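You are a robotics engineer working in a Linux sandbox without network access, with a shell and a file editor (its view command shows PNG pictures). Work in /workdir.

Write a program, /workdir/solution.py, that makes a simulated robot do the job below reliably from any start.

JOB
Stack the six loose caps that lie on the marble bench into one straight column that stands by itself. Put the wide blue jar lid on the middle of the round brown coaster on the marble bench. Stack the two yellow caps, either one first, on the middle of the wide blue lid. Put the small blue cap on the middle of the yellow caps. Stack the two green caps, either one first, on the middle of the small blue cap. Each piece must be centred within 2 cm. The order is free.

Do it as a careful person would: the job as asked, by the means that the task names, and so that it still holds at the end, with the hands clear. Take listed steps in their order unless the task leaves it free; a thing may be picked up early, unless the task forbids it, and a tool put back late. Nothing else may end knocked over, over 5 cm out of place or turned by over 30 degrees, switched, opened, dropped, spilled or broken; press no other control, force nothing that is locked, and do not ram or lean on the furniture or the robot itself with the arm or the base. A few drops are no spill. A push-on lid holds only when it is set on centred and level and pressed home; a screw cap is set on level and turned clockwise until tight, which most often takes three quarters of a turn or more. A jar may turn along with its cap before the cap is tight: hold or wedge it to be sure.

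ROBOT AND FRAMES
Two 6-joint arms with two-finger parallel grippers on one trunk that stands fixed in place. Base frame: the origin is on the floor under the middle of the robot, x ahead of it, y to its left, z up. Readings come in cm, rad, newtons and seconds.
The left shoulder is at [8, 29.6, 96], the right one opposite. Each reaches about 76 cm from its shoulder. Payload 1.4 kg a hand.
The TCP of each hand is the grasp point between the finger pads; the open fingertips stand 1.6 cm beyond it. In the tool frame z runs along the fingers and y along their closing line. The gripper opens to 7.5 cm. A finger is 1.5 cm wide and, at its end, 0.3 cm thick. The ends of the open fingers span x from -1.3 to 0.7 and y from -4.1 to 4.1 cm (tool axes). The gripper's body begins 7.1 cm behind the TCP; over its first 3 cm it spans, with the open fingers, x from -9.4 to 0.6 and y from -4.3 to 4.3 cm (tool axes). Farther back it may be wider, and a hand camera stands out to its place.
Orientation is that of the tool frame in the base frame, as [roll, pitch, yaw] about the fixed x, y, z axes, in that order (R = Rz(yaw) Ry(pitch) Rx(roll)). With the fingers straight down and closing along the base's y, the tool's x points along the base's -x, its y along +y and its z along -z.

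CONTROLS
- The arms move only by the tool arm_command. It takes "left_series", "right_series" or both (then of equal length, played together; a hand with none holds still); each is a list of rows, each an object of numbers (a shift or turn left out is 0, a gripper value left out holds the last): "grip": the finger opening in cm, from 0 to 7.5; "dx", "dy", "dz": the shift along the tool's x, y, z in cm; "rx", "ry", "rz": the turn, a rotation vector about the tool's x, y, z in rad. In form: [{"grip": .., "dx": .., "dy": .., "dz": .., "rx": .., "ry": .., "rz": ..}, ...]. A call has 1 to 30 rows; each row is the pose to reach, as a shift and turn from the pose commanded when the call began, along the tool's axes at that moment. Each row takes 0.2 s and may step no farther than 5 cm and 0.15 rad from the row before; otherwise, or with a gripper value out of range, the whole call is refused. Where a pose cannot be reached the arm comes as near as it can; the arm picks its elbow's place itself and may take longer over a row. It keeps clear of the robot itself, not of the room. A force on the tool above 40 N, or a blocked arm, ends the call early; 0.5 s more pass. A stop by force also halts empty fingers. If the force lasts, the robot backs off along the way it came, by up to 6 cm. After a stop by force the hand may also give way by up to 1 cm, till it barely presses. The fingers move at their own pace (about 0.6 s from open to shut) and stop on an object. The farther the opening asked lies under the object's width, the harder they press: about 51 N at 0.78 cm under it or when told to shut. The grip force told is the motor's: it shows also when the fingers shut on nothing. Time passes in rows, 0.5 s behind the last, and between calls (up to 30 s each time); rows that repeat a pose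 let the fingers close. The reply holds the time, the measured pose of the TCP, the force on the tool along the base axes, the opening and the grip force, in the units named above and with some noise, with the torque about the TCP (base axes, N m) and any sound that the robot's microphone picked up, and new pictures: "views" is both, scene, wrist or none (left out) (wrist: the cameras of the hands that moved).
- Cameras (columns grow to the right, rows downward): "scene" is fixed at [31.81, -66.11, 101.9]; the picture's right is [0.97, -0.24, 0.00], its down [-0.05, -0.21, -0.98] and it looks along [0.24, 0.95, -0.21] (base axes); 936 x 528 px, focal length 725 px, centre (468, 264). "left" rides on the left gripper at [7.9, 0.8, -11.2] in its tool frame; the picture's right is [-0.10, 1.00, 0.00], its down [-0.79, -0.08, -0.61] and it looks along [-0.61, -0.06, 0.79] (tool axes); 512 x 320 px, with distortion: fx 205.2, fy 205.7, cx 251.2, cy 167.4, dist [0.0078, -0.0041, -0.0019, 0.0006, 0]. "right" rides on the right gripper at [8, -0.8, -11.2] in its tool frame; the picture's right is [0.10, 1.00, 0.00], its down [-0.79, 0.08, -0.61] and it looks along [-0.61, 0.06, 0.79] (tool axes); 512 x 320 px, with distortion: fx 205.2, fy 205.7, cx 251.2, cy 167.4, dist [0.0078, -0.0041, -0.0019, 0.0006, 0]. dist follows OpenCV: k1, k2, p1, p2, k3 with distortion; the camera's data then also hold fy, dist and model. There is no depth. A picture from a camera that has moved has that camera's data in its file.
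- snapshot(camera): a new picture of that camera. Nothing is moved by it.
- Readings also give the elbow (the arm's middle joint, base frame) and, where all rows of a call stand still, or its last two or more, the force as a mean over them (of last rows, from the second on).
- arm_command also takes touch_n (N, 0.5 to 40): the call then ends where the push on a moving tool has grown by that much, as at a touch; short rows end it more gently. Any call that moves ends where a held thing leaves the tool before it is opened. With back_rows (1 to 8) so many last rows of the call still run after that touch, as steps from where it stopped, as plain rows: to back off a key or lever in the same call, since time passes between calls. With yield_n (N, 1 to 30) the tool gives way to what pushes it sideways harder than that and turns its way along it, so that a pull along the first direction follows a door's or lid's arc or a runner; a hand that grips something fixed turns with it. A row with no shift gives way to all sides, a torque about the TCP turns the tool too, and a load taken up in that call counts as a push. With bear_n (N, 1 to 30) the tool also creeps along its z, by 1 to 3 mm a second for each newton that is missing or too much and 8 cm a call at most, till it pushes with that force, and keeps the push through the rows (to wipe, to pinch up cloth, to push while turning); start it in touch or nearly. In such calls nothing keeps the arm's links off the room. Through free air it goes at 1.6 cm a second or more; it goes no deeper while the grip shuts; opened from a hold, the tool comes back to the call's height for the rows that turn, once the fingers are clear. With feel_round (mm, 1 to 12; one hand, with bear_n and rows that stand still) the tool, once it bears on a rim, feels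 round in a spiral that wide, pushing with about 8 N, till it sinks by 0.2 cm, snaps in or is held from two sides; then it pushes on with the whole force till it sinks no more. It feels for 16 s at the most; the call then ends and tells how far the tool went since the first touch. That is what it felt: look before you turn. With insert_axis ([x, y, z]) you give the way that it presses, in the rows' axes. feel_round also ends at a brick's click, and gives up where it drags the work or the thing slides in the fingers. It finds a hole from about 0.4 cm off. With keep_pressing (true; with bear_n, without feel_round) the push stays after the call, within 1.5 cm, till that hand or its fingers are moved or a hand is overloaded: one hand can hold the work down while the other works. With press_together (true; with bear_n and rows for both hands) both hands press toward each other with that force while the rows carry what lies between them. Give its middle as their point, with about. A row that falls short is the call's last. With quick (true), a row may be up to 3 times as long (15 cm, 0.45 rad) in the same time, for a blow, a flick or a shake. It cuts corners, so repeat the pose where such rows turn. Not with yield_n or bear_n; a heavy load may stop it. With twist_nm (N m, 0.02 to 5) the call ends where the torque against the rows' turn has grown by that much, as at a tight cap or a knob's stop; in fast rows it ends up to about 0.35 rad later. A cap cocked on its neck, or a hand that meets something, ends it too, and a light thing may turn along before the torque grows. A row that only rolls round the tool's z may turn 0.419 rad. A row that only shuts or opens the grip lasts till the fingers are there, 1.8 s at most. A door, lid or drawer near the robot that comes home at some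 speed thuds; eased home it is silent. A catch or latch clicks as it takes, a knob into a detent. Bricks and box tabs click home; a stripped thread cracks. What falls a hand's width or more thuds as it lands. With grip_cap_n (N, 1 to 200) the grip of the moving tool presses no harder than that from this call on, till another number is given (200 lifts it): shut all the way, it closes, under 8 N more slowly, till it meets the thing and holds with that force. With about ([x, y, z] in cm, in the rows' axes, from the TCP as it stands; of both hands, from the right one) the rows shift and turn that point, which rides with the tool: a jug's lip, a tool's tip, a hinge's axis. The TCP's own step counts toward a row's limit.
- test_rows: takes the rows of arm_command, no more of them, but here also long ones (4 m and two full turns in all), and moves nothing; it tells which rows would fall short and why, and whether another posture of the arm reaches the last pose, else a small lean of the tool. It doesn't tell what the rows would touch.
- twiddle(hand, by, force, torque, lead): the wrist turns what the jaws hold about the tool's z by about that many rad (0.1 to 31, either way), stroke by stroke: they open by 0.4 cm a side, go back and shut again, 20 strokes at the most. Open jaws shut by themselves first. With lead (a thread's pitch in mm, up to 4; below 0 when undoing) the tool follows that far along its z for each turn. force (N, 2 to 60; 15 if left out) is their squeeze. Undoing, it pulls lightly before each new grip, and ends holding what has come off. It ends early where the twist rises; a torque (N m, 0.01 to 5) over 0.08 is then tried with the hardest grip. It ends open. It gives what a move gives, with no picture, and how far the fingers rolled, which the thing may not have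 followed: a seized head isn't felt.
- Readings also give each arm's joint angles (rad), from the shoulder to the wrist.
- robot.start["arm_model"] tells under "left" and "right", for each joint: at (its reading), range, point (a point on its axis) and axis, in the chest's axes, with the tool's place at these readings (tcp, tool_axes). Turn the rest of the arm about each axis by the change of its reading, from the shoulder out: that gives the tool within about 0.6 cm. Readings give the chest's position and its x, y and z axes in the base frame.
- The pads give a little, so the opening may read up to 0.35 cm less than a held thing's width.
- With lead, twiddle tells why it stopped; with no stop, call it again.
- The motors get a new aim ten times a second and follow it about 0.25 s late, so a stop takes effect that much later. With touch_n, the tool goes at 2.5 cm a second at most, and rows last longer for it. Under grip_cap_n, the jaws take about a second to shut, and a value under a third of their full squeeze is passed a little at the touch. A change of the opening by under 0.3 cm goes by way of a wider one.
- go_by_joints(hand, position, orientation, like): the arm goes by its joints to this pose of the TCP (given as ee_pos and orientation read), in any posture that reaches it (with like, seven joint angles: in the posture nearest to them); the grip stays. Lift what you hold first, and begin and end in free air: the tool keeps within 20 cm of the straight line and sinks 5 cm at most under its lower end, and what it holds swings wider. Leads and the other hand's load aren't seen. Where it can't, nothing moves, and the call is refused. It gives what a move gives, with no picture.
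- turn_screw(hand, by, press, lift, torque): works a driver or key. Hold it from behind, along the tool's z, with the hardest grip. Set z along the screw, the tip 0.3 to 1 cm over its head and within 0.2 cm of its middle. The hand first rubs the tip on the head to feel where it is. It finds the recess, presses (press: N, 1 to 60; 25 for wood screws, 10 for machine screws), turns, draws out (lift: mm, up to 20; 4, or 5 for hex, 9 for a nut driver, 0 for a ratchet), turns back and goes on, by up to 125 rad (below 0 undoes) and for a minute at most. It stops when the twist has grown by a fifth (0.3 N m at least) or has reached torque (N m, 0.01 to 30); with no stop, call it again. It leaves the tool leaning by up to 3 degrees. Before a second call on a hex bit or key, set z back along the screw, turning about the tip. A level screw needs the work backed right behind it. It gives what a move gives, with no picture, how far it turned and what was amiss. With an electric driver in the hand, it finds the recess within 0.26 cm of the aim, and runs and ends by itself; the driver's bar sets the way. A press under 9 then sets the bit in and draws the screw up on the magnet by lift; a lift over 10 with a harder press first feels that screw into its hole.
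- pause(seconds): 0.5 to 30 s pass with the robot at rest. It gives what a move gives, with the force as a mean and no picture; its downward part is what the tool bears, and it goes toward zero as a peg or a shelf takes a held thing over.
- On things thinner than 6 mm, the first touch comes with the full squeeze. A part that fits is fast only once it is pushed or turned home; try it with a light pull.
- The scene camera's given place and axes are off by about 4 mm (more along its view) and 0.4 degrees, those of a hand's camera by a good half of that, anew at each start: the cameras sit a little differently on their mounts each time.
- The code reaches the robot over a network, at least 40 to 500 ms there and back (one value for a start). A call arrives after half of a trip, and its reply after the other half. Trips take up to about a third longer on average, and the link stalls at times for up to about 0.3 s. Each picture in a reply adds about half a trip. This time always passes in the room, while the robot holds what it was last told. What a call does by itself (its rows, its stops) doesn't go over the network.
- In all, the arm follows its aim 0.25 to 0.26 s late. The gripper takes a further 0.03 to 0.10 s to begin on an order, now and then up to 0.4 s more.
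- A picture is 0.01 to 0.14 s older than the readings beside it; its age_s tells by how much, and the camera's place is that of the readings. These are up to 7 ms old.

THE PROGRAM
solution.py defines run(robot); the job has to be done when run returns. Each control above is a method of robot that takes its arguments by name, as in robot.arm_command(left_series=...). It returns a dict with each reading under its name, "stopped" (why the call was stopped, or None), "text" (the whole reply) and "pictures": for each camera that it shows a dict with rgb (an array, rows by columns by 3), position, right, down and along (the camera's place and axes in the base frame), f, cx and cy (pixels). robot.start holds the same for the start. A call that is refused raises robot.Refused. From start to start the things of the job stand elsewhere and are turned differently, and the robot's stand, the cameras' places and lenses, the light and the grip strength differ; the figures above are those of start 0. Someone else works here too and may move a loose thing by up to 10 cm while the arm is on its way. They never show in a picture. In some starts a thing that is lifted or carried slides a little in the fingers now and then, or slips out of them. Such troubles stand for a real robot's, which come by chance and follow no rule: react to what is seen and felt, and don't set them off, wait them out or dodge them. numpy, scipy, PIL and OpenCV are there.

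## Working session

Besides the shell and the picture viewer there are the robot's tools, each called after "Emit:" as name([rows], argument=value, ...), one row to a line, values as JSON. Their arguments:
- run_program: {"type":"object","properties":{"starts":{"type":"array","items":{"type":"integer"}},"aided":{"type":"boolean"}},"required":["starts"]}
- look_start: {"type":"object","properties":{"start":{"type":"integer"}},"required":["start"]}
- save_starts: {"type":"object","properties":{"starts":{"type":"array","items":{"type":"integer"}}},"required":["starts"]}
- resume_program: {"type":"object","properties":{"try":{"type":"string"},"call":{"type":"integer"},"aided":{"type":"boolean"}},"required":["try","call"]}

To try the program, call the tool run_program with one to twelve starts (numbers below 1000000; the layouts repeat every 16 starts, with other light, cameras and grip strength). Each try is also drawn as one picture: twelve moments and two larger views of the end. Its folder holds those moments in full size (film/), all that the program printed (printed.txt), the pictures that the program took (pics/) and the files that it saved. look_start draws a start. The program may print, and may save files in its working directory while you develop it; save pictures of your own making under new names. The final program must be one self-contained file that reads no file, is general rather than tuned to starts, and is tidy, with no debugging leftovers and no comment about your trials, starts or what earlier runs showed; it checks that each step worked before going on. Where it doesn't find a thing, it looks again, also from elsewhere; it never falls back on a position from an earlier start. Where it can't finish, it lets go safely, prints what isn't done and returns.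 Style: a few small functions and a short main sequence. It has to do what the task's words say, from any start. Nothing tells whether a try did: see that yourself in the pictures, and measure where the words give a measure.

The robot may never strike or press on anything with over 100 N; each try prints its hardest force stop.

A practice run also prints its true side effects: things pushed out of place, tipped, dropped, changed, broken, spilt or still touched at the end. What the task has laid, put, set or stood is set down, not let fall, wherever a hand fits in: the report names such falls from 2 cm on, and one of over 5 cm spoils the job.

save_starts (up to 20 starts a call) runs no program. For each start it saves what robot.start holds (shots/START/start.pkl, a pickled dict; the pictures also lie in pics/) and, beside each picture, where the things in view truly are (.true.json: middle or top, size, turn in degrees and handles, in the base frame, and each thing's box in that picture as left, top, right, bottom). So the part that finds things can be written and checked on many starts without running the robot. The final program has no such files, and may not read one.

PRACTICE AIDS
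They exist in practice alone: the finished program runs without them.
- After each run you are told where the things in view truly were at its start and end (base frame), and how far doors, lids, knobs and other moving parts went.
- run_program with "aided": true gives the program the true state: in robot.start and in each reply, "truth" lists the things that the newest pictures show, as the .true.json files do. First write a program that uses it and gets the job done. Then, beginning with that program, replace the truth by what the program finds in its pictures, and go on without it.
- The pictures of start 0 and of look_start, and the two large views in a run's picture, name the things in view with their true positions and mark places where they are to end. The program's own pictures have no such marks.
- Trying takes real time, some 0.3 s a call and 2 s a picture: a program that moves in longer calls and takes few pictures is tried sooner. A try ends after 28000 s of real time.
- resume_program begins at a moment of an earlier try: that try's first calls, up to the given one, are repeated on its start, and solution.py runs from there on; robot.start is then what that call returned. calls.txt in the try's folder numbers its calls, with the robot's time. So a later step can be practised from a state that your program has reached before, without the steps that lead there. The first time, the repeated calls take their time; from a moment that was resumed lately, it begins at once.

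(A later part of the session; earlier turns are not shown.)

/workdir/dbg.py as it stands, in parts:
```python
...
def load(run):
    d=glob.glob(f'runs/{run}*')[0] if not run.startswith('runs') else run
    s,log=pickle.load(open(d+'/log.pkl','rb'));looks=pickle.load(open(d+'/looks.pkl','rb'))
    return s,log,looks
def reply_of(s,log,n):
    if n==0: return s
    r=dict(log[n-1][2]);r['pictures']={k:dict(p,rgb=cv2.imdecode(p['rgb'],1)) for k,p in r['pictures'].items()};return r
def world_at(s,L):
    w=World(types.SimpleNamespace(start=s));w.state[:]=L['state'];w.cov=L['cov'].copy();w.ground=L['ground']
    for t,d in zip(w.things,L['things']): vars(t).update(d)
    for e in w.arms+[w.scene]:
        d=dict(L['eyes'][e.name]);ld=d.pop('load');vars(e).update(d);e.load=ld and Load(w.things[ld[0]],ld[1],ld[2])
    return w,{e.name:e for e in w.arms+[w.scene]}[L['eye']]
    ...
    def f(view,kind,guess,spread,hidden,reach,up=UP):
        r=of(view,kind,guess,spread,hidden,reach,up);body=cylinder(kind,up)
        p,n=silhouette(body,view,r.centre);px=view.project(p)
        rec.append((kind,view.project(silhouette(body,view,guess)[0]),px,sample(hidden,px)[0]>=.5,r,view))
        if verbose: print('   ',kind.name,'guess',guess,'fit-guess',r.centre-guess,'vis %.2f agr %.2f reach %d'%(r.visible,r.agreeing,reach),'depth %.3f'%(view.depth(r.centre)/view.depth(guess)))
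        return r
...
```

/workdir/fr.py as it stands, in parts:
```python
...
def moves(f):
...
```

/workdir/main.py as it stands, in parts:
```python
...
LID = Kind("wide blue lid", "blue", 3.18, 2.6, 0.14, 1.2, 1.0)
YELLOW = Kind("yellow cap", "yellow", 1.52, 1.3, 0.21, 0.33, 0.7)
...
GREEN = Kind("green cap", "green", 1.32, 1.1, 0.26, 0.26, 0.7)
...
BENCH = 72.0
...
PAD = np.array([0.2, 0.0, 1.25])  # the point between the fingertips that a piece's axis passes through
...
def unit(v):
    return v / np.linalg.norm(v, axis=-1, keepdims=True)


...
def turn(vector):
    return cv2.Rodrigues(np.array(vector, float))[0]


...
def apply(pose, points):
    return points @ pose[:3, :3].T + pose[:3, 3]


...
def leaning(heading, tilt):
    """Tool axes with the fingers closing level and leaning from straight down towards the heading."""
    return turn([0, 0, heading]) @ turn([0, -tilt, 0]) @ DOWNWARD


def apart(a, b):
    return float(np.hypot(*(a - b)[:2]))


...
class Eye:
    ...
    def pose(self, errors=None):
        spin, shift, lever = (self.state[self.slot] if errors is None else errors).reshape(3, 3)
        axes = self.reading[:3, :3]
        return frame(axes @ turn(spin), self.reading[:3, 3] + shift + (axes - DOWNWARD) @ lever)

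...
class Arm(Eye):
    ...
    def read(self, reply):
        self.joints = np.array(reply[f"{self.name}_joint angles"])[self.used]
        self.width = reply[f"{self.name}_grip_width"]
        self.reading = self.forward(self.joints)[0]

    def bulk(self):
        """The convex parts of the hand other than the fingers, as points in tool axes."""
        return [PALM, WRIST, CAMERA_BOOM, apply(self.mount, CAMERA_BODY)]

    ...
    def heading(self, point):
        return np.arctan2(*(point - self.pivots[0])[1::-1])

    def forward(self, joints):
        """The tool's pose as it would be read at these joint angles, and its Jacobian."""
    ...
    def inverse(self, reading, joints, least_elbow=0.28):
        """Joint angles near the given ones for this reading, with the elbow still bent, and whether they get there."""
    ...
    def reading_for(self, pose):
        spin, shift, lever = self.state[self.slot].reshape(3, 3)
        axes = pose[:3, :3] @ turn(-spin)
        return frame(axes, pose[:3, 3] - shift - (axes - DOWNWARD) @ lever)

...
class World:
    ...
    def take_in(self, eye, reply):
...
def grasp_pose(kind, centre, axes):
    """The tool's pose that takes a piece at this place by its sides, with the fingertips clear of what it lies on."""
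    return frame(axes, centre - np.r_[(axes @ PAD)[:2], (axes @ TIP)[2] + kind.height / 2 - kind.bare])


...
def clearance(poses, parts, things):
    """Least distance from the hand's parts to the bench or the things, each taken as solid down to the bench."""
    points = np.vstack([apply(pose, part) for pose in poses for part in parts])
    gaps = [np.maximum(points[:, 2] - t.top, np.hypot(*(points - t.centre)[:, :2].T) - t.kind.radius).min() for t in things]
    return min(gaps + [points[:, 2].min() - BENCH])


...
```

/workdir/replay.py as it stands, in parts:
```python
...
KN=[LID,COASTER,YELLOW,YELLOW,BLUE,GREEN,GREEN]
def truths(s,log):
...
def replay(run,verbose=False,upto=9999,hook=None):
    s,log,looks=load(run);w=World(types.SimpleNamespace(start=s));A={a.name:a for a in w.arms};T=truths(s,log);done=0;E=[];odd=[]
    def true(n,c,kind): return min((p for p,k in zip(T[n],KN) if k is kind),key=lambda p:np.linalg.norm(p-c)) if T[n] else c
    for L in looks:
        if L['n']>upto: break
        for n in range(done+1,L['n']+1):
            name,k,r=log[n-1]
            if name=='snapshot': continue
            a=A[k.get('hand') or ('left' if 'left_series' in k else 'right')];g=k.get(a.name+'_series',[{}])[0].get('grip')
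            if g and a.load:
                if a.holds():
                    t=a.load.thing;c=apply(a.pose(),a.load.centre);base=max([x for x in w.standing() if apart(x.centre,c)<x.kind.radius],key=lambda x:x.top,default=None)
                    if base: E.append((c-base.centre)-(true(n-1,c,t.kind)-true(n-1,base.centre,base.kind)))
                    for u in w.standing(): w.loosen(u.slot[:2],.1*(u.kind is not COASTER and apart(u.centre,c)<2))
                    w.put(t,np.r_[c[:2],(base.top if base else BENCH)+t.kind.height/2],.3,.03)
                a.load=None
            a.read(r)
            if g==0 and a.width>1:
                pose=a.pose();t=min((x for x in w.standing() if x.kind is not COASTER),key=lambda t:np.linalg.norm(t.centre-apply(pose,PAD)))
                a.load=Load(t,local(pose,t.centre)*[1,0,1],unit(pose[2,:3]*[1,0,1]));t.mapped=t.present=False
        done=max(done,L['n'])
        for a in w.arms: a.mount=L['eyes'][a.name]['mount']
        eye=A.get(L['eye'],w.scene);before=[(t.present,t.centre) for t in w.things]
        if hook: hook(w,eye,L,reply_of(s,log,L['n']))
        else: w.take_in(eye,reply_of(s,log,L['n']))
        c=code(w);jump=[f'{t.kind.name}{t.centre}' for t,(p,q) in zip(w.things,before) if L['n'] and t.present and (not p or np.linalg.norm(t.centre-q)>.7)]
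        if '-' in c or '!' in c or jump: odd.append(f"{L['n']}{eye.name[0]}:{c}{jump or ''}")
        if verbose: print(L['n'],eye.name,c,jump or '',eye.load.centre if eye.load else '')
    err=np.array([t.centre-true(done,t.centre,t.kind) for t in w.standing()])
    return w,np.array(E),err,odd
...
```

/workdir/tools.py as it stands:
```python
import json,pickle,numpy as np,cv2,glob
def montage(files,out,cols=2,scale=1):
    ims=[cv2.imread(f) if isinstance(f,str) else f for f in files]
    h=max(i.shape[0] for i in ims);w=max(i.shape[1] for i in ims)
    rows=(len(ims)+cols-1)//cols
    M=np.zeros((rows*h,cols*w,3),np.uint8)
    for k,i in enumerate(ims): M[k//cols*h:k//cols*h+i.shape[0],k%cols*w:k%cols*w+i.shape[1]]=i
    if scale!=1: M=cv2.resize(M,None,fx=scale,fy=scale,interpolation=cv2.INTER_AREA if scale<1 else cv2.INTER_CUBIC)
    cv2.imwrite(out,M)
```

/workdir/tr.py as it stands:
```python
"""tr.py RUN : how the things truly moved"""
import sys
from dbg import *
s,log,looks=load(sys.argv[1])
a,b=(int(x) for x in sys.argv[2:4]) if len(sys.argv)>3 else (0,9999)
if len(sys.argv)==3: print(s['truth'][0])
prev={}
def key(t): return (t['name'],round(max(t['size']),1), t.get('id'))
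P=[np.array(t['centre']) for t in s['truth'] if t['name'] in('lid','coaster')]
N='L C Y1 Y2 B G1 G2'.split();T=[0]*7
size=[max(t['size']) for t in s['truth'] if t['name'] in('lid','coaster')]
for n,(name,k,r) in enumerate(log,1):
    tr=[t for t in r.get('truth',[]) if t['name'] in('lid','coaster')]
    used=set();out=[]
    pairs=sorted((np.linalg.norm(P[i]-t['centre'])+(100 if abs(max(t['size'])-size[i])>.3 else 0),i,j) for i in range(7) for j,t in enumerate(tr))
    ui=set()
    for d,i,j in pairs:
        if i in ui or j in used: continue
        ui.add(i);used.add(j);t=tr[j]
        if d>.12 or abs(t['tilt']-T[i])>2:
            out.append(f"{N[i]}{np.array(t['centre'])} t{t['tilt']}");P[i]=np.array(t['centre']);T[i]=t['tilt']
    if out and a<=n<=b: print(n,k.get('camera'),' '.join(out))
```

View /workdir/runs/011_start9/film.png

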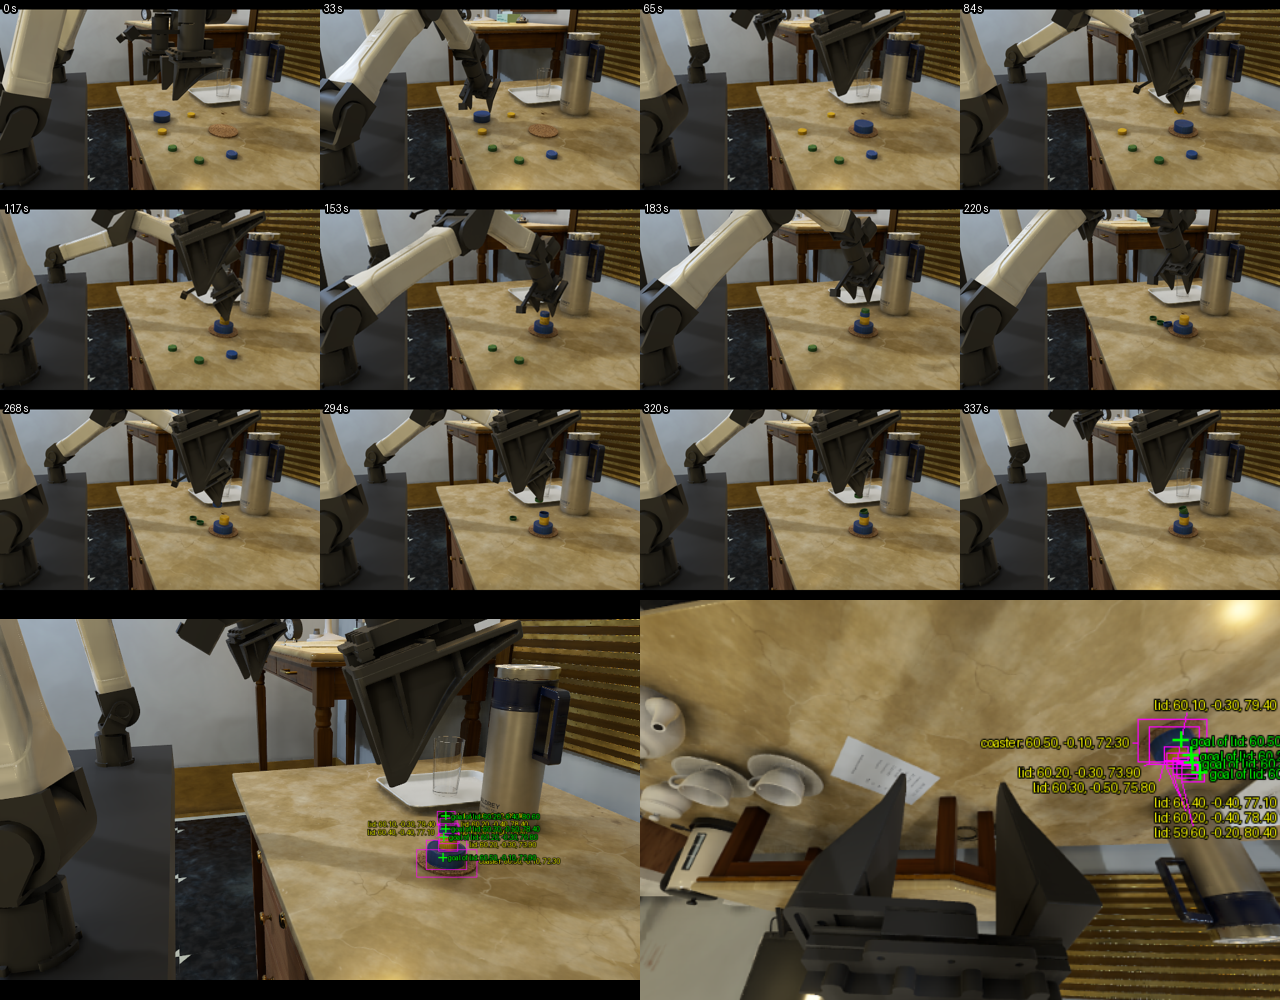

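```bash
cd /workdir && sed -n '/look#158/,/look#172/p' runs/011_start9/trace.txt | cut -c1-140; python3 - <<'EOF'
from replay import *
import fr
s,log,looks=load('011_start9');T=truths(s,log)
np.set_printoptions(precision=2,suppress=True,linewidth=200,formatter=None)
L=next(l for l in looks if l['n']==162);w,eye=world_at(s,L);w.take_in(eye,reply_of(s,log,162))
for n in range(161,172):
    name,k,r=log[n-1]
    if name=='snapshot': continue
    eye.read(r);print(n,len(k['right_series']),np.round(list(k['right_series'][-1].values()),2),'pose',eye.pose()[:3,3],'load',apply(eye.pose(),eye.load.centre),'true',T[n][5],'F',r['right_ft_force'],'w',eye.width,r['time_s'])
for m in fr.moves('runs/011_start9/log.pkl'):
    if 159<=m['i']<=171: print('%3d'%m['i'],'da',np.round((m['a']-m['a0'])*1e3),'dq',np.round((m['q']-m['q0'])*1e3),'lead',np.round((m['a']-m['q'])*1e3))
EOF
ls runs/011_start9/film/
```

```text
  look#158 right CL.Y.^G [58.44 -0.85 85.63] load [0.46 0.01 1.04] pitch 37 w 2.64 est-true [-0.04 -0.22  0.02] tilt 0 
    mv#159 miss [-0. -1. -0.] q3 0.91
  look#160 right CL.Y.^G [59.39 -0.71 84.16] load [0.53 0.   0.95] pitch 37 w 2.64 est-true [-0.17 -0.23  0.08] tilt 0 
    mv#161 miss [ 1. -1.  0.] q3 0.83
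  look#162 right CL.YB^G [59.99 -0.39 83.  ] load [ 0.47 -0.    1.02] pitch 37 w 2.64 est-true [-0.1  -0.17  0.1 ] tilt 0 
    mv#163 miss [-2. -2. -2.] q3 0.78
    mv#164 miss [ 2. -0.  6.] q3 0.84
    mv#165 miss [-3. -3. -5.] q3 0.78
    mv#166 miss [ 4.  2. 10.] q3 0.87
    mv#167 miss [-2. -1. -7.] q3 0.78
    mv#168 miss [ 2. -1.  3.] q3 0.80
    grip#169 5.0 -> 5.04
  look#172 scene CLYYB.G    found B[57.47  5.34 72.65] found G[54.56 12.12 72.55]
161 2 [ 0.33 -0.02  1.26 -0.    0.01 -0.  ] pose [59.98 -0.4  83.07] load [60.19 -0.28 81.97] true [60.3 -0.1 81.8] F [-8.9, -3.4, 0.5] w 2.64 203.5
163 2 [-0.09  0.    1.03 -0.   -0.01  0.  ] pose [60.68 -0.02 82.4 ] load [60.9   0.11 81.3 ] true [61.   0.2 81.2] F [-9.5, -4.8, -1.0] w 2.64 205.2
164 2 [-0.58 -0.02 -1.89 -0.   -0.01  0.  ] pose [59.81 -0.5  82.54] load [60.01 -0.39 81.44] true [60.1 -0.3 81.1] F [8.9, 5.7, -1.7] w 2.64 206.3
165 1 [ 0.59  0.02  1.88  0.    0.01 -0.  ] pose [60.81  0.05 82.73] load [61.03  0.18 81.64] true [61.2  0.3 81.6] F [-11.9, -6.2, 1.6] w 2.64 207.3
166 2 [-0.58 -0.02 -1.89 -0.   -0.01  0.  ] pose [59.6  -0.73 82.11] load [59.79 -0.62 81.01] true [59.8 -0.4 80.8] F [-2.0, -0.6, -3.0] w 2.64 208.6
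167 2 [0.85 0.12 1.83 0.   0.02 0.  ] pose [60.71 -0.13 82.95] load [60.93 -0.01 81.85] true [61.   0.1 81.7] F [-4.6, -3.8, 1.4] w 2.64 209.7
168 1 [ 0.66  0.14  0.34 -0.    0.01 -0.01] pose [60.33 -0.2  81.96] load [60.54 -0.09 80.86] true [60.7 -0.1 80.7] F [4.0, 1.8, 1.3] w 2.64 210.7
169 2 [5.04] pose [60.27 -0.23 81.77] load [60.48 -0.11 80.67] true [60.2  0.9 80.6] F [2.8, 1.4, 1.1] w 5.04 212.1
170 3 [-1.14  0.12 -3.23 -0.   -0.02  0.  ] pose [59.18 -0.73 83.73] load [59.39 -0.62 82.63] true [54.4 11.7 72.7] F [10.6, 5.2, -0.2] w 5.04 213.4
171 2 [-0.11  0.02 -3.49  0.    0.01  0.  ] pose [57.51 -1.67 86.51] load [57.71 -1.57 85.41] true [54.5 12.  72.5] F [8.8, 4.2, 0.0] w 5.04 214.6
159 da [ -5.  68. -67. -10.  -6. -16.] dq [ -6.  56. -47. -16.   0.  -7.] lead [ -4.  15. -13.  -2.  -4.  -8.]
161 da [ -1.  58. -70.  23.  -1.  -1.] dq [ -1.  61. -75.  21.  -2.   0.] lead [-4. 13. -8.  0. -3. -9.]
163 da [ -0.  40. -43.  -8.  -1.  -0.] dq [  0.  44. -54.  -2.   0.  -2.] lead [-5.  9.  4. -6. -4. -7.]
164 da [  0. -74.  73.  -6.   0.   0.] dq [  0. -39.  61.   0.   0.   0.] lead [ -5. -26.  16. -12.  -4.  -7.]
165 da [ -0.  74. -73.   6.  -0.  -0.] dq [  0.  35. -63.  -2.   0.   0.] lead [-5. 13.  6. -4. -4. -7.]
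166 da [  0. -74.  73.  -6.   0.   0.] dq [ -2. -45.  98. -19.  -3.  -5.] lead [ -3. -16. -19.   9.  -1.  -2.]
167 da [  3.  74. -73.  17.   6.   6.] dq [  0.  38. -95.  28.   2.   3.] lead [ 0. 20.  3. -2.  3.  1.]
168 da [  3.   0.  22. -11.   0.  -6.] dq [  3.   4.  25. -14.   3.  -1.] lead [ 0. 16. -0.  1.  0. -4.]
169 da [0. 0. 0. 0. 0. 0.] dq [ 0.  0.  7. -5.  0.  1.] lead [ 0. 16. -7.  6.  0. -5.]
170 da [   3. -125.  122.  -20.    2.    4.] dq [  2. -93. 101.  -7.   2.   0.] lead [  1. -17.  14.  -7.  -0.  -1.]
171 da [   2. -123.  111.   24.    3.    5.] dq [   0. -124.  119.   10.    0.    0.] lead [  4. -15.   6.   6.   3.   3.]
00_0s.png
01_33s.png
02_65s.png
03_84s.png
04_117s.png
05_153s.png
06_183s.png
07_220s.png
08_268s.png
09_294s.png
10_320s.png
11_337s.png
```

```bash
cd /workdir && grep -v "scene C\|grip#" runs/011_start16/trace.txt | sed -n '/^SET/,$p' | head -34 | cut -c1-140 | sed 's/  */ /g'; echo ...; grep -B8 -A3 "!!" runs/011_start16/trace.txt | cut -c1-140| sed 's/  */ /g';  grep -B12 -A3 "MISHAP.*yellow" runs/011_start16/trace.txt | cut -c1-140| sed 's/  */ /g'; echo; grep -B2 -A5 MISHAP runs/011_start4/trace.txt | cut -c1-140| sed 's/  */ /g' | head -24
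```

```text
SET #27 [72.85 6.9 73.91] tilt 52 swing 0
 look#30 left C^..B.. [70.1 8.06 78.65] load [ 0.43 -0.01 1.28] pitch 52 w 6.4 est-true [-0.2 0.21 0.02] tilt 0 
 mv#31 miss [-1. 1. -3.] q3 0.79
 look#32 left C^..... [71.23 7.54 77.29] load [0.44 0. 1.27] pitch 52 w 6.4 est-true [-0.18 0.2 -0.04] tilt 0 
 mv#33 miss [ 1. -0. 1.] q3 0.68
 look#34 left C^..... [71.78 7.44 75.9 ] load [ 0.47 -0.01 1.26] pitch 52 w 6.4 est-true [-0.05 0.21 -0.05] tilt 0 
 mv#35 miss [-11. 2. -21.] q3 0.50
 mv#36 miss [0. 1. 0.] q3 0.64
 mv#37 miss [-11. 1. -19.] q3 0.50
 mv#38 miss [0. 1. 1.] q3 0.64
 mv#39 miss [-10. 3. -22.] q3 0.51
 mv#40 miss [ 0. 0. -2.] q3 0.65
 mv#41 miss [-14. 4. -28.] q3 0.48
 mv#42 miss [1. 1. 2.] q3 0.63
 mv#43 miss [-10. 2. -19.] q3 0.50
 mv#44 miss [ 1. 1. -1.] q3 0.62
MISHAP 44 the wide blue lid does not line up with its place
RECOVER 44
 look#47 left C^..B.. [70.37 7.81 78.52] load [ 0.44 -0. 1.26] pitch 52 w 6.4 est-true [-0.25 0.37 0.09] tilt 1 
MAP 1 C[73.03 6.98 72.31] Y[64.79 20.24 72.65] Y[49.77 9.1 72.65] B[64.88 -9.83 72.66] G[49.82 -1.93 72.55] G[54.85 -9.89 72.54]
SET #48 [73.03 6.98 73.91] tilt 52 swing 0
 look#51 left C^..B.. [70.05 8.03 77.87] load [0.45 0. 1.25] pitch 52 w 6.4 est-true [-0.3 0.4 0.03] tilt 1 
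 mv#52 miss [-1. 1. -4.] q3 0.77
 look#53 left C^..... [71.42 7.49 77.48] load [0.44 0. 1.28] pitch 52 w 6.4 est-true [-0.17 0.26 -0.04] tilt 1 
 mv#54 miss [-1. -1. -1.] q3 0.66
 look#55 left C^..... [71.96 7.39 76.22] load [0.48 0. 1.24] pitch 52 w 6.4 est-true [-0.09 0.38 -0.02] tilt 0 
 mv#56 miss [ -6. 5. -18.] q3 0.53
 mv#57 miss [ 8. -2. 21.] q3 0.61
 mv#58 miss [-12. 5. -28.] q3 0.47
 mv#59 miss [-2. 0. -3.] q3 0.62
 mv#60 miss [ -9. 6. -24.] q3 0.50
 mv#61 miss [-3. 1. -3.] q3 0.61
 mv#62 miss [-11. 6. -24.] q3 0.47
 mv#63 miss [-1. 0. 2.] q3 0.62
...
SET #166 [73.09 7.14 77.17] tilt 49 swing 0
 look#168 scene CLY^BGG 
 look#169 left CLY^B.. [69.96 7.92 81.69] load [ 0.42 -0.03 1.27] pitch 49 w 3.08 est-true [0.6 0.07 0.04] tilt 1 
 mv#170 miss [ 0. 2. -1.] q3 0.72
 look#171 left CLY^... [71.3 7.67 80.47] load [ 0.43 -0.02 1.23] pitch 49 w 3.08 est-true [0.71 0.04 0.05] tilt 0 
 mv#172 miss [ 2. -1. 4.] q3 0.60
 look#173 left CLY^... [71.78 7.64 78.96] load [ 0.49 -0.03 1.21] pitch 49 w 3.08 est-true [ 0.83 0.03 -0.1 ] tilt 0 
 mv#174 miss [-15. 5. -34.] q3 0.39
 !! 175 arm_command stopped in row 1 (left hand): the force on the tool passed its limit at 40 N (the readings are from after the stop); th
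MISHAP 175 the left arm stopped: stopped in row 1 (left hand): the force on the tool passed its limit at 40 N (the readings are from after t
RECOVER 175
 look#178 left ..Y^... [72.83 7.22 84.87] load [0.52 0.01 1.02] pitch 49 w 3.08 est-true [ 0.33 0.16 -0.24] tilt 6 
 look#203 left CL.^BGG [53.12 10.41 75.6 ] load [ 0.34 -0.03 1.19] pitch 52 w 3.08 est-true [0.38 0.1 0.1 ] tilt 0 
SET #203 [73.05 7.23 77.18] tilt 52 swing 0
 look#205 scene CLY^BGG 
 look#206 left CLY^B.. [70.44 8.19 81.95] load [ 0.1 -0.14 1.63] pitch 52 w 3.08 est-true [ 1.06 -0.14 -0.02] tilt 0 
 mv#207 miss [-3. 1. -2.] q3 0.92
 look#208 left CLY^... [71.18 8.1 80.56] load [-0.04 -0.2 1.88] pitch 52 w 3.08 est-true [ 1.36 -0.28 -0.14] tilt 1 
 mv#209 miss [1. 0. 2.] q3 0.89
 look#210 left CLY^... [71.15 8.14 79.08] load [-0.05 -0.19 1.89] pitch 52 w 3.08 est-true [ 1.33 -0.33 -0.15] tilt 0 
 mv#211 miss [-0. 0. 0.] q3 0.82
 grip#212 5.4 -> 5.5
 look#215 scene CLY.BGG 
 look#216 left CLY!B.. [68.63 8.95 82.75] 
MISHAP 216 the yellow cap is not where it was
RECOVER 216
 grip#217 5.4 -> 5.5
 look#220 left CLY!B.. [66.92 9.56 84.7 ] 

 mv#96 miss [ -7. 5. -22.] q3 0.57
 look#97 left ....!!. [ 60.03 -15.13 75.73] 
MISHAP 97 the small blue cap is not where it was
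RECOVER 97
 grip#98 5.4 -> 5.48
 look#101 left ....BG. [ 58.81 -14.1 77.73] 
 look#102 scene CL..BGG 
MAP 4 C[68.17 3.66 72.3 ] L[67.79 3.56 73.9 ] Y[67.8 3.77 75.88] Y[67.84 3.83 77.18] B[ 60.01 -15.17 72.65] G[ 50. -15.14 72.56] G[
--
 mv#109 miss [ -8. 7. -23.] q3 0.57
 look#110 left ....!!. [ 60.19 -15.26 75.87] 
MISHAP 110 the small blue cap is not where it was
RECOVER 110
 grip#111 5.4 -> 5.48
 look#114 left ....!G. [ 58.45 -14.15 77.2 ] found G[ 49.5 -14.39 72.54]
 look#115 scene CL..BGG 
MAP 4 C[68.15 3.66 72.3 ] L[67.79 3.56 73.9 ] Y[67.8 3.78 75.88] Y[67.84 3.83 77.18] B[ 60.02 -15.14 72.65] G[ 49.99 -15.13 72.54] G[
--
 mv#122 miss [ -8. 8. -23.] q3 0.57
 look#123 left ....!!. [ 60.19 -15.28 75.83] 
MISHAP 123 the small blue cap is not where it was
RECOVER 123
 grip#124 5.4 -> 5.48
 look#127 left ....!G. [ 58.63 -14.23 77.65] found G[ 49.47 -14.41 72.54]
```

```bash
cd /workdir && cat > mv.py <<'EOF'
import fr,sys,pickle,numpy as np,glob
np.set_printoptions(precision=2,suppress=True,linewidth=200,formatter={'float':lambda x:'%6.0f'%x})
d=glob.glob('runs/'+sys.argv[1])[0];a,b=map(int,sys.argv[2:4]);s,log=pickle.load(open(d+'/log.pkl','rb'))
for m in fr.moves(d+'/log.pkl'):
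    if a<=m['i']<=b:
        r=log[m['i']-1][2];h=m['h'];extra=[l for l in r['text'].split('\n') if not l.startswith(('left','right','chest','time','truth','stops'))]
        print('%3d'%m['i'],len(m['path']),'q',m['q'][:4]*1e3,'lead',(m['a']-m['q'])*1e3,'F',m['f'],r[h+'_ee_pos'],r['time_s'],extra[:2])
EOF
python3 mv.py 011_start16 31 38; python3 mv.py 011_start16 170 176; python3 mv.py 011_start4 90 100; python3 -c "
import pickle
s,log=pickle.load(open('/workdir/runs/011_start16/log.pkl','rb'));m=s['arm_model']['left']
for k in m: print(k,m[k])"
```

```text
 31 3 q [   332   1312    785     58] lead [     3     14     -2      2      1      2] F [-13.7, 4.4, 3.3] [71.32, 6.96, 78.62] 53.0 []
 33 2 q [   333   1393    675     96] lead [     2     14    -13      5     -1      2] F [-13.8, 6.0, 2.9] [71.87, 6.76, 77.19] 54.6 []
 35 2 q [   330   1468    503    133] lead [    -1     33     -2     35     -7      2] F [-12.3, 3.7, 5.1] [73.61, 6.35, 78.71] 56.2 []
 36 3 q [   333   1407    641    115] lead [     2    -17     14     -8     -2     -2] F [14.5, -5.0, -3.8] [72.03, 6.55, 77.36] 57.6 []
 37 2 q [   328   1473    499    136] lead [     1     28      2     32      1      4] F [-14.2, 4.7, 3.8] [73.58, 6.46, 78.46] 58.8 []
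 38 3 q [   333   1410    635    120] lead [     2    -20     20    -13     -4      2] F [14.9, -4.7, -4.6] [71.99, 6.62, 77.2] 60.2 []
170 3 q [   328   1264    724    215] lead [    -5     20    -21     15     -0      4] F [-16.5, 5.1, 1.6] [70.95, 7.37, 81.76] 196.1 []
172 2 q [   326   1351    604    260] lead [    -3     18    -29     13      1      4] F [-13.6, 4.6, 1.3] [71.5, 7.35, 80.18] 197.6 []
174 2 q [   326   1431    386    298] lead [    -3     70    -51     85     -3      3] F [-24.0, 8.1, 7.1] [73.7, 6.63, 83.28] 199.3 []
175 4 q [   328   1412    445    234] lead [    -5    -52    104     69     -5      3] F [7.7, -2.7, -3.4] [73.96, 6.47, 83.17] 200.1 ['stopped in row 1 (left hand): the force on the tool passed its limit at 40 N (the readings are from after the stop); the commanded pose is now the measured one']
176 3 q [   326   1229    695    194] lead [    -4    -24     41     68     -5      3] F [15.1, -5.8, -1.7] [72.33, 7.05, 85.84] 201.5 []
 90 11 q [   719   1227    895     49] lead [     5     17    -14      2     -1     -6] F [0.5, 0.5, 0.3] [57.45, -14.75, 79.91] 97.7 []
 91 2 q [   719   1229    895     51] lead [     5     15    -14      0      1     -6] F [-4.4, 3.8, 1.4] [57.42, -14.77, 79.87] 98.7 []
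 94 3 q [   726   1314    784     66] lead [     2     23    -27     25     -1      1] F [-9.1, 7.9, 2.1] [57.93, -15.67, 78.42] 100.2 []
 96 3 q [   724   1428    571    126] lead [     2     54    -38     45     -1      0] F [-10.9, 10.0, 4.2] [59.32, -16.94, 78.67] 101.5 []
 98 2 q [   724   1442    579    138] lead [     2     40    -46     33     -1      0] F [-10.4, 9.3, 2.8] [58.88, -16.5, 77.17] 102.6 []
 99 3 q [   726   1278    822     77] lead [     2    -25     24    -26      2      3] F [11.7, -9.4, -2.4] [57.54, -15.41, 79.1] 103.8 []
at [-0.69551, 0.42761, 0.0, 1.49138, 1.21143, 1.57516, -0.69412]
range [[-2.58309, 3.01942], [-1.53589, 2.05949], [0.0, 0.0], [0.03491, 3.05433], [-1.53589, 1.53589], [0.03491, 3.10669], [-2.05949, 2.05949]]
point [[6.0, 30.0, -4.09], [7.54, 31.28, 0.0], [7.54, 31.28, 0.0], [15.94, 38.29, 24.02], [35.2, 54.36, 21.3], [38.29, 56.95, 13.95], [35.28, 54.45, 10.38]]
axis [[0.0, 0.0, -1.0], [-0.6407, 0.7678, 0.0], [0.0, 0.0, 0.0], [-0.6407, 0.7678, 0.0], [-0.6407, 0.7678, 0.0], [0.7677, 0.6407, 0.0112], [-0.0057, -0.0106, 0.9999]]
slides [False, False, False, False, False, False, False]
tcp [30.95, 54.59, -2.75]
tool_axes [[-1.0, -0.0013, -0.0058], [-0.0013, 0.9999, 0.0106], [0.0057, 0.0106, -0.9999]]
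```

```bash
cd /workdir && python3 tr.py 011_start16 30 38;python3 tr.py 011_start16 169 177; python3 tr.py 011_start4 88 100; python3 dbg.py 011_start4 95 97
```

```text
31 None L[72.1  7.1 76.2] t0
33 None L[72.4  7.  74.7] t0
34 left L[72.5  7.  74.8] t0
35 None L[72.7  6.9 73.9] t0
36 None L[73.2  6.6 76.3] t2
37 None L[72.6  6.9 73.9] t0
38 None L[73.3  6.6 76.5] t2
170 None Y2[71.2  7.4 79.4] t0
172 None Y2[71.3  7.5 77.4] t1
173 left Y2[71.5  7.4 77.9] t0
174 None Y2[71.4  7.4 77.1] t1
175 None Y2[72.1  7.2 77.6] t3
176 None Y2[74.   6.6 86.8] t10
177 None Y2[73.4  6.8 85.3] t8
look 95 left
    small blue cap guess [ 60.04 -15.17  72.65] fit-guess [-0.16  0.06  0.05] vis 1.00 agr 1.00 reach 5 depth 0.990
    green cap guess [ 49.97 -15.14  72.56] fit-guess [0.05 0.01 0.03] vis 1.00 agr 1.00 reach 5 depth 1.003
  -> ....XX.
look 97 left
    small blue cap guess [ 60.02 -15.17  72.65] fit-guess [-0.22 -0.23 -0.36] vis 1.00 agr 0.00 reach 5 depth 1.000
    green cap guess [ 49.98 -15.14  72.56] fit-guess [-0.15 -0.15 -0.24] vis 0.59 agr 0.00 reach 7 depth 1.000
  -> ....!!.
```

View /workdir/v/a.png

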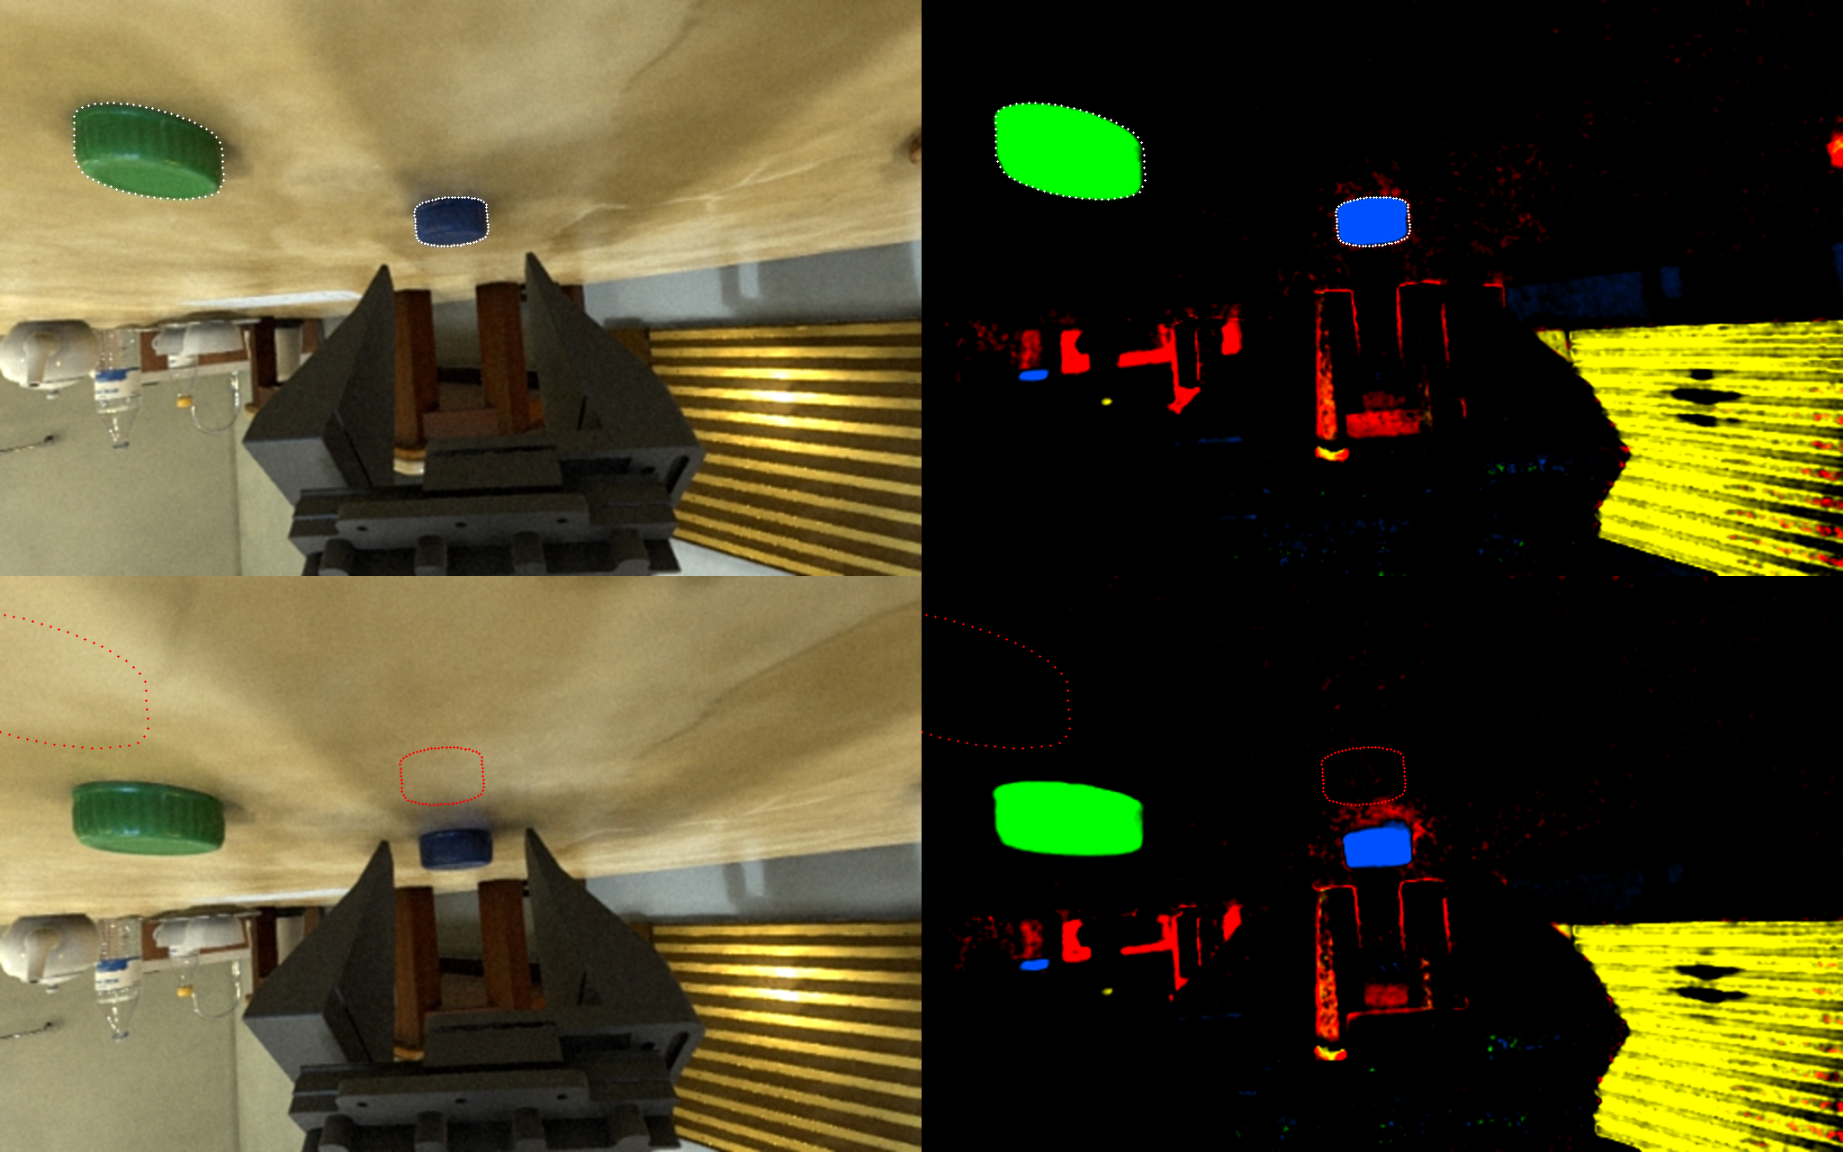

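```bash
cd /workdir && cat > t16.py <<'EOF'
from replay import *
import fr
np.set_printoptions(precision=2,suppress=True,linewidth=200,formatter=None)
R=[]
for run in sorted(glob.glob('runs/009*')+glob.glob('runs/01[01]*')):
    s,log,looks=load(run);T=truths(s,log);M={m['i']:m for m in fr.moves(run+'/log.pkl')};held=None
    for n,(name,k,r) in enumerate(log,1):
        if n not in M: continue
        m=M[n];a=m['arm'];g=k[a.name+'_series'][0].get('grip');P=a.forward(m['q'])[0]
        if g: held=None
        if g==0:
            i=min([0,2,3,4,5,6],key=lambda i:np.linalg.norm(T[n][i]-P[:3,3]));held=(a,i);prev=None
        if held and held[0] is a:
            e=turn([0,0,-a.heading(P[:3,3])])@(T[n][held[1]]-apply(P,PAD))
            z=T[n][held[1]][2];kind=KN[held[1]];bottom=z-kind.height/2
            sup=max([BENCH]+[T[n][j][2]+KN[j].height/2 for j in range(7) if j!=held[1] and apart(T[n][j],T[n][held[1]])<KN[j].radius+kind.radius])
            if prev is not None: R.append(dict(run=run[5:],n=n,de=e-prev,e=e,q=m['q'],dq=m['q']-m['q0'],lead=m['a']-m['q'],gap=bottom-sup,rows=len(m['path']),F=m['f'],da=m['a']-m['a0']))
            prev=e
pickle.dump(R,open('err.pkl','wb'))
EOF
python3 t16.py; python3 - <<'EOF'
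import pickle,numpy as np
np.set_printoptions(precision=1,suppress=True,linewidth=200)
R=[r for r in pickle.load(open('/workdir/err.pkl','rb')) if r['rows']<=4 and abs(r['dq'][0])<.03 and not(r['run']=='010_start7' and r['n']>140)]
for lo,hi in((.3,.55),(.55,.65),(.65,.75),(.75,.85),(.85,1),(1,1.3),(1.3,3)):
    for nm,f in(('free down',lambda r:r['gap']>.12 and r['dq'][1]>0),('free up',lambda r:r['gap']>.12 and r['dq'][1]<0),('contact',lambda r:r['gap']<=.12)):
        X=[r for r in R if lo<r['q'][2]<=hi and f(r)]
        if X:
            d=np.array([r['de'] for r in X])*10;l=np.array([r['lead'][1:4] for r in X])*1e3
            print(lo,hi,nm.ljust(9),'%3d'%len(X),'de mean',d.mean(0),'std',d.std(0),'lead',l.mean(0),'std',l.std(0))
EOF
```

```text
0.3 0.55 free down   2 de mean [0.8 0.6 3.4] std [2.  0.2 3.6] lead [13.  -5.5  7.4] std [16.1 30.2 16.7]
0.3 0.55 free up     1 de mean [4.2 1.4 5.5] std [0. 0. 0.] lead [-51.7 104.5  68.7] std [0. 0. 0.]
0.3 0.55 contact    28 de mean [-18.1  -0.8 -30.9] std [ 7.2  2.8 13.2] lead [ 35.3 -10.5  37.4] std [11.3 21.1 13.6]
0.55 0.65 free down   7 de mean [-1.7 -0.3 -0.4] std [1.5 2.  1.6] lead [13.4 -9.3  3.6] std [ 7.4 18.6 11.8]
0.55 0.65 free up    21 de mean [20.   0.5 35. ] std [ 7.2  2.9 13. ] lead [-21.4  19.8 -13.5] std [10.9  9.4 11.3]
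0.55 0.65 contact     7 de mean [-4.9  1.1 -6.5] std [ 6.8  1.1 12.1] lead [ 24.6 -18.7  20.4] std [12.2 20.3 15.7]
0.65 0.75 free down  22 de mean [-0.9  0.   0.1] std [0.9 1.3 0.9] lead [ 17.4 -17.9  11.4] std [ 5.4 10.6  8.8]
0.65 0.75 free up     8 de mean [18.4  0.7 31.8] std [10.7  2.5 19.6] lead [-16.1   9.    2.7] std [ 6.4 14.7 25.3]
0.65 0.75 contact     3 de mean [-1.4 -0.5  0.5] std [0.2 0.8 1. ] lead [10.8 -6.9  8.6] std [ 8.8 17.1 13.5]
0.75 0.85 free down  61 de mean [-0.3  0.1  0.1] std [0.7 1.5 1. ] lead [ 15.2 -10.5   7. ] std [ 4.7 10.6  8.5]
0.75 0.85 free up     8 de mean [-0.3  0.  -1.3] std [0.3 0.5 0.7] lead [-21.5   0.7   4.2] std [4.  7.2 7.5]
0.75 0.85 contact    14 de mean [ 0.   0.1 -0. ] std [0.6 1.  0.6] lead [14.3 -8.8  6.9] std [4.5 9.6 7.5]
0.85 1 free down 141 de mean [-0.2 -0.1 -0.1] std [0.5 1.4 0.8] lead [ 14.5 -11.1   4.7] std [4.2 8.8 7.9]
0.85 1 free up    22 de mean [-1.2  0.1 -3.9] std [2.  1.9 6.1] lead [-17.6   0.9  -0.1] std [3.7 8.7 7.1]
0.85 1 contact    41 de mean [ 0. -0.  0.] std [0.5 1.2 0.8] lead [ 15.6 -12.6   8. ] std [ 6.5 10.   7.4]
1 1.3 free down  65 de mean [-0.  -0.1  0.2] std [0.6 1.3 0.9] lead [ 14.4 -12.5   2.6] std [5.8 6.8 8. ]
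1 1.3 free up    21 de mean [-0.2  0.  -0.8] std [0.5 1.3 1. ] lead [-18.7  -2.2   3.8] std [3.1 7.1 7.9]
1 1.3 contact     7 de mean [-0.2  0.  -0.1] std [0.4 1.5 0.3] lead [ 15.4 -10.8   1.4] std [ 5.8 11.2  7.1]
1.3 3 free down   4 de mean [0.3 0.5 0.9] std [0.5 1.2 0.5] lead [11.1 -5.7 -9.1] std [1.9 1.8 2.9]
1.3 3 free up   108 de mean [-0.3 -0.1 -0.9] std [0.7 0.8 0.8] lead [-15.2  -0.7   6.6] std [3.4 6.3 5.5]
1.3 3 contact     2 de mean [ 0.4  0.  -0.1] std [0.  0.3 0.7] lead [ 14.5 -10.   -4.2] std [2.1 2.2 0.6]
```

```bash
cd /workdir && cat > t17.py <<'EOF'
from dbg import *
for run in('011_start16','009_start0','011_start14','010_start1','011_start12','010_start6'):
    s,log,looks=load(run);w,_=world_at(s,looks[6]);c=w.things[0].centre
    a=min(w.arms,key=lambda a:apart(a.pivots[0],c))
    if run=='011_start16':
        for t in range(48,62,2):
            print(t,[round(clearance([grasp_pose(k,np.array([55,10,72+k.height/2]),leaning(0,np.radians(t)))],a.bulk(),[]),2) for k in(GREEN,YELLOW,LID)],end=' ')
        print()
    out=[]
    for z,k in((73.9,LID),(75.85,YELLOW),(80.75,GREEN)):
        for inward in(0,1):
            p=np.r_[c[:2],z]+inward*unit((a.pivots[0]-c)*[1,1,0])
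            out.append(np.array([a.inverse(a.reading_for(grasp_pose(k,p,leaning(a.heading(p),np.radians(t)))),a.zero)[0][2] for t in(52,55,58,61)]))
    print(run,a.name,c[:2],np.round(np.degrees(w.state[a.slot][:3]),1),*out)
EOF
python3 t17.py; python3 - <<'EOF'
import pickle,numpy as np
np.set_printoptions(precision=1,suppress=True,linewidth=200)
R=[r for r in pickle.load(open('/workdir/err.pkl','rb')) if r['q'][2]<.72 and r['dq'][1]>0]
last=None
for r in R:
    if r['run']=='011_start16' and 37<r['n']<135: continue
    if r['run']!=last: print('\n'+r['run'],end=': ');last=r['run']
    print(f"{r['n']} q2 {r['q'][1]:.2f} q3 {r['q'][2]:.2f} dz {10*r['de'][2]:.0f} gap {10*r['gap']:.0f}",end=' | ')
EOF
```

```text
48 [np.float64(2.13), np.float64(2.2), np.float64(3.07)] 50 [np.float64(1.62), np.float64(1.69), np.float64(2.56)] 52 [np.float64(1.1), np.float64(1.17), np.float64(2.04)] 54 [np.float64(0.52), np.float64(0.59), np.float64(1.46)] 56 [np.float64(-0.08), np.float64(-0.01), np.float64(0.86)] 58 [np.float64(-0.68), np.float64(-0.61), np.float64(0.26)] 60 [np.float64(-1.28), np.float64(-1.21), np.float64(-0.34)] 
011_start16 left [72.87  6.84] [-1.4  4.1  1.5] [0.64 0.79 0.9  0.99] [0.81 0.92 1.01 1.08] [0.65 0.8  0.92 1.  ] [0.81 0.93 1.02 1.1 ] [0.62 0.79 0.92 1.02] [0.79 0.92 1.03 1.11]
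009_start0 left [73.31  7.08] [-1.3  3.7  1.6] [0.54 0.72 0.84 0.94] [0.73 0.86 0.96 1.04] [0.55 0.74 0.86 0.96] [0.74 0.87 0.98 1.06] [0.5  0.72 0.86 0.97] [0.71 0.86 0.98 1.07]
011_start14 right [71.74 -8.37] [-0.4  4.4  2.3] [0.87 0.97 1.06 1.12] [0.98 1.07 1.15 1.21] [0.87 0.98 1.07 1.14] [0.99 1.08 1.16 1.22] [0.85 0.97 1.07 1.15] [0.97 1.07 1.16 1.23]
010_start1 left [69.84  7.45] [ 0.2 -0.8  0.8] [0.86 0.96 1.05 1.12] [0.97 1.07 1.14 1.21] [0.86 0.97 1.06 1.14] [0.98 1.08 1.16 1.22] [0.85 0.97 1.07 1.15] [0.96 1.07 1.16 1.24]
011_start12 left [70.34  4.71] [-0.3 -1.7  1.7] [0.58 0.75 0.86 0.95] [0.76 0.88 0.98 1.06] [0.59 0.76 0.88 0.97] [0.77 0.9  0.99 1.07] [0.56 0.75 0.88 0.99] [0.75 0.89 1.   1.09]
010_start6 right [68.81 -3.28] [ 0.8  0.9 -4.3] [0.85 0.96 1.04 1.12] [0.97 1.06 1.14 1.2 ] [0.86 0.97 1.06 1.13] [0.97 1.07 1.15 1.22] [0.84 0.96 1.06 1.14] [0.96 1.06 1.15 1.23]

009_start0: 35 q2 1.42 q3 0.61 dz -7 gap 0 | 37 q2 1.42 q3 0.62 dz -5 gap 0 | 61 q2 1.38 q3 0.67 dz 1 gap 0 | 84 q2 1.31 q3 0.71 dz -0 gap 7 | 86 q2 1.38 q3 0.61 dz -0 gap -0 | 163 q2 1.26 q3 0.71 dz -2 gap 5 | 165 q2 1.33 q3 0.59 dz -2 gap -0 | 166 q2 1.33 q3 0.59 dz 4 gap -0 | 188 q2 1.26 q3 0.68 dz 1 gap 7 | 190 q2 1.32 q3 0.52 dz -24 gap 0 | 192 q2 1.35 q3 0.53 dz -10 gap 0 | 193 q2 1.35 q3 0.53 dz 0 gap 0 | 
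010_start6: 61 q2 1.38 q3 0.70 dz 0 gap 1 | 
011_start12: 33 q2 1.42 q3 0.63 dz -1 gap 12 | 35 q2 1.49 q3 0.52 dz -1 gap 1 | 59 q2 1.41 q3 0.61 dz 1 gap 1 | 61 q2 1.40 q3 0.61 dz 1 gap 5 | 62 q2 1.41 q3 0.61 dz -1 gap -1 | 86 q2 1.37 q3 0.63 dz -0 gap 2 | 111 q2 1.33 q3 0.65 dz -1 gap 2 | 135 q2 1.29 q3 0.69 dz 0 gap 2 | 159 q2 1.25 q3 0.72 dz -1 gap 2 | 
011_start16: 33 q2 1.39 q3 0.68 dz 1 gap 8 | 35 q2 1.47 q3 0.50 dz -24 gap 0 | 37 q2 1.47 q3 0.50 dz -36 gap 0 | 150 q2 1.36 q3 0.71 dz -1 gap -1 | 172 q2 1.35 q3 0.60 dz -4 gap 3 | 174 q2 1.43 q3 0.39 dz -35 gap -0 | 241 q2 1.35 q3 0.65 dz -0 gap 5 | 294 q2 1.30 q3 0.70 dz -1 gap 3 | 319 q2 1.28 q3 0.70 dz 1 gap 4 | 343 q2 1.29 q3 0.64 dz 0 gap 2 | 
011_start9: 198 q2 1.21 q3 0.67 dz -1 gap 14 | 200 q2 1.29 q3 0.55 dz -0 gap 4 | 
```

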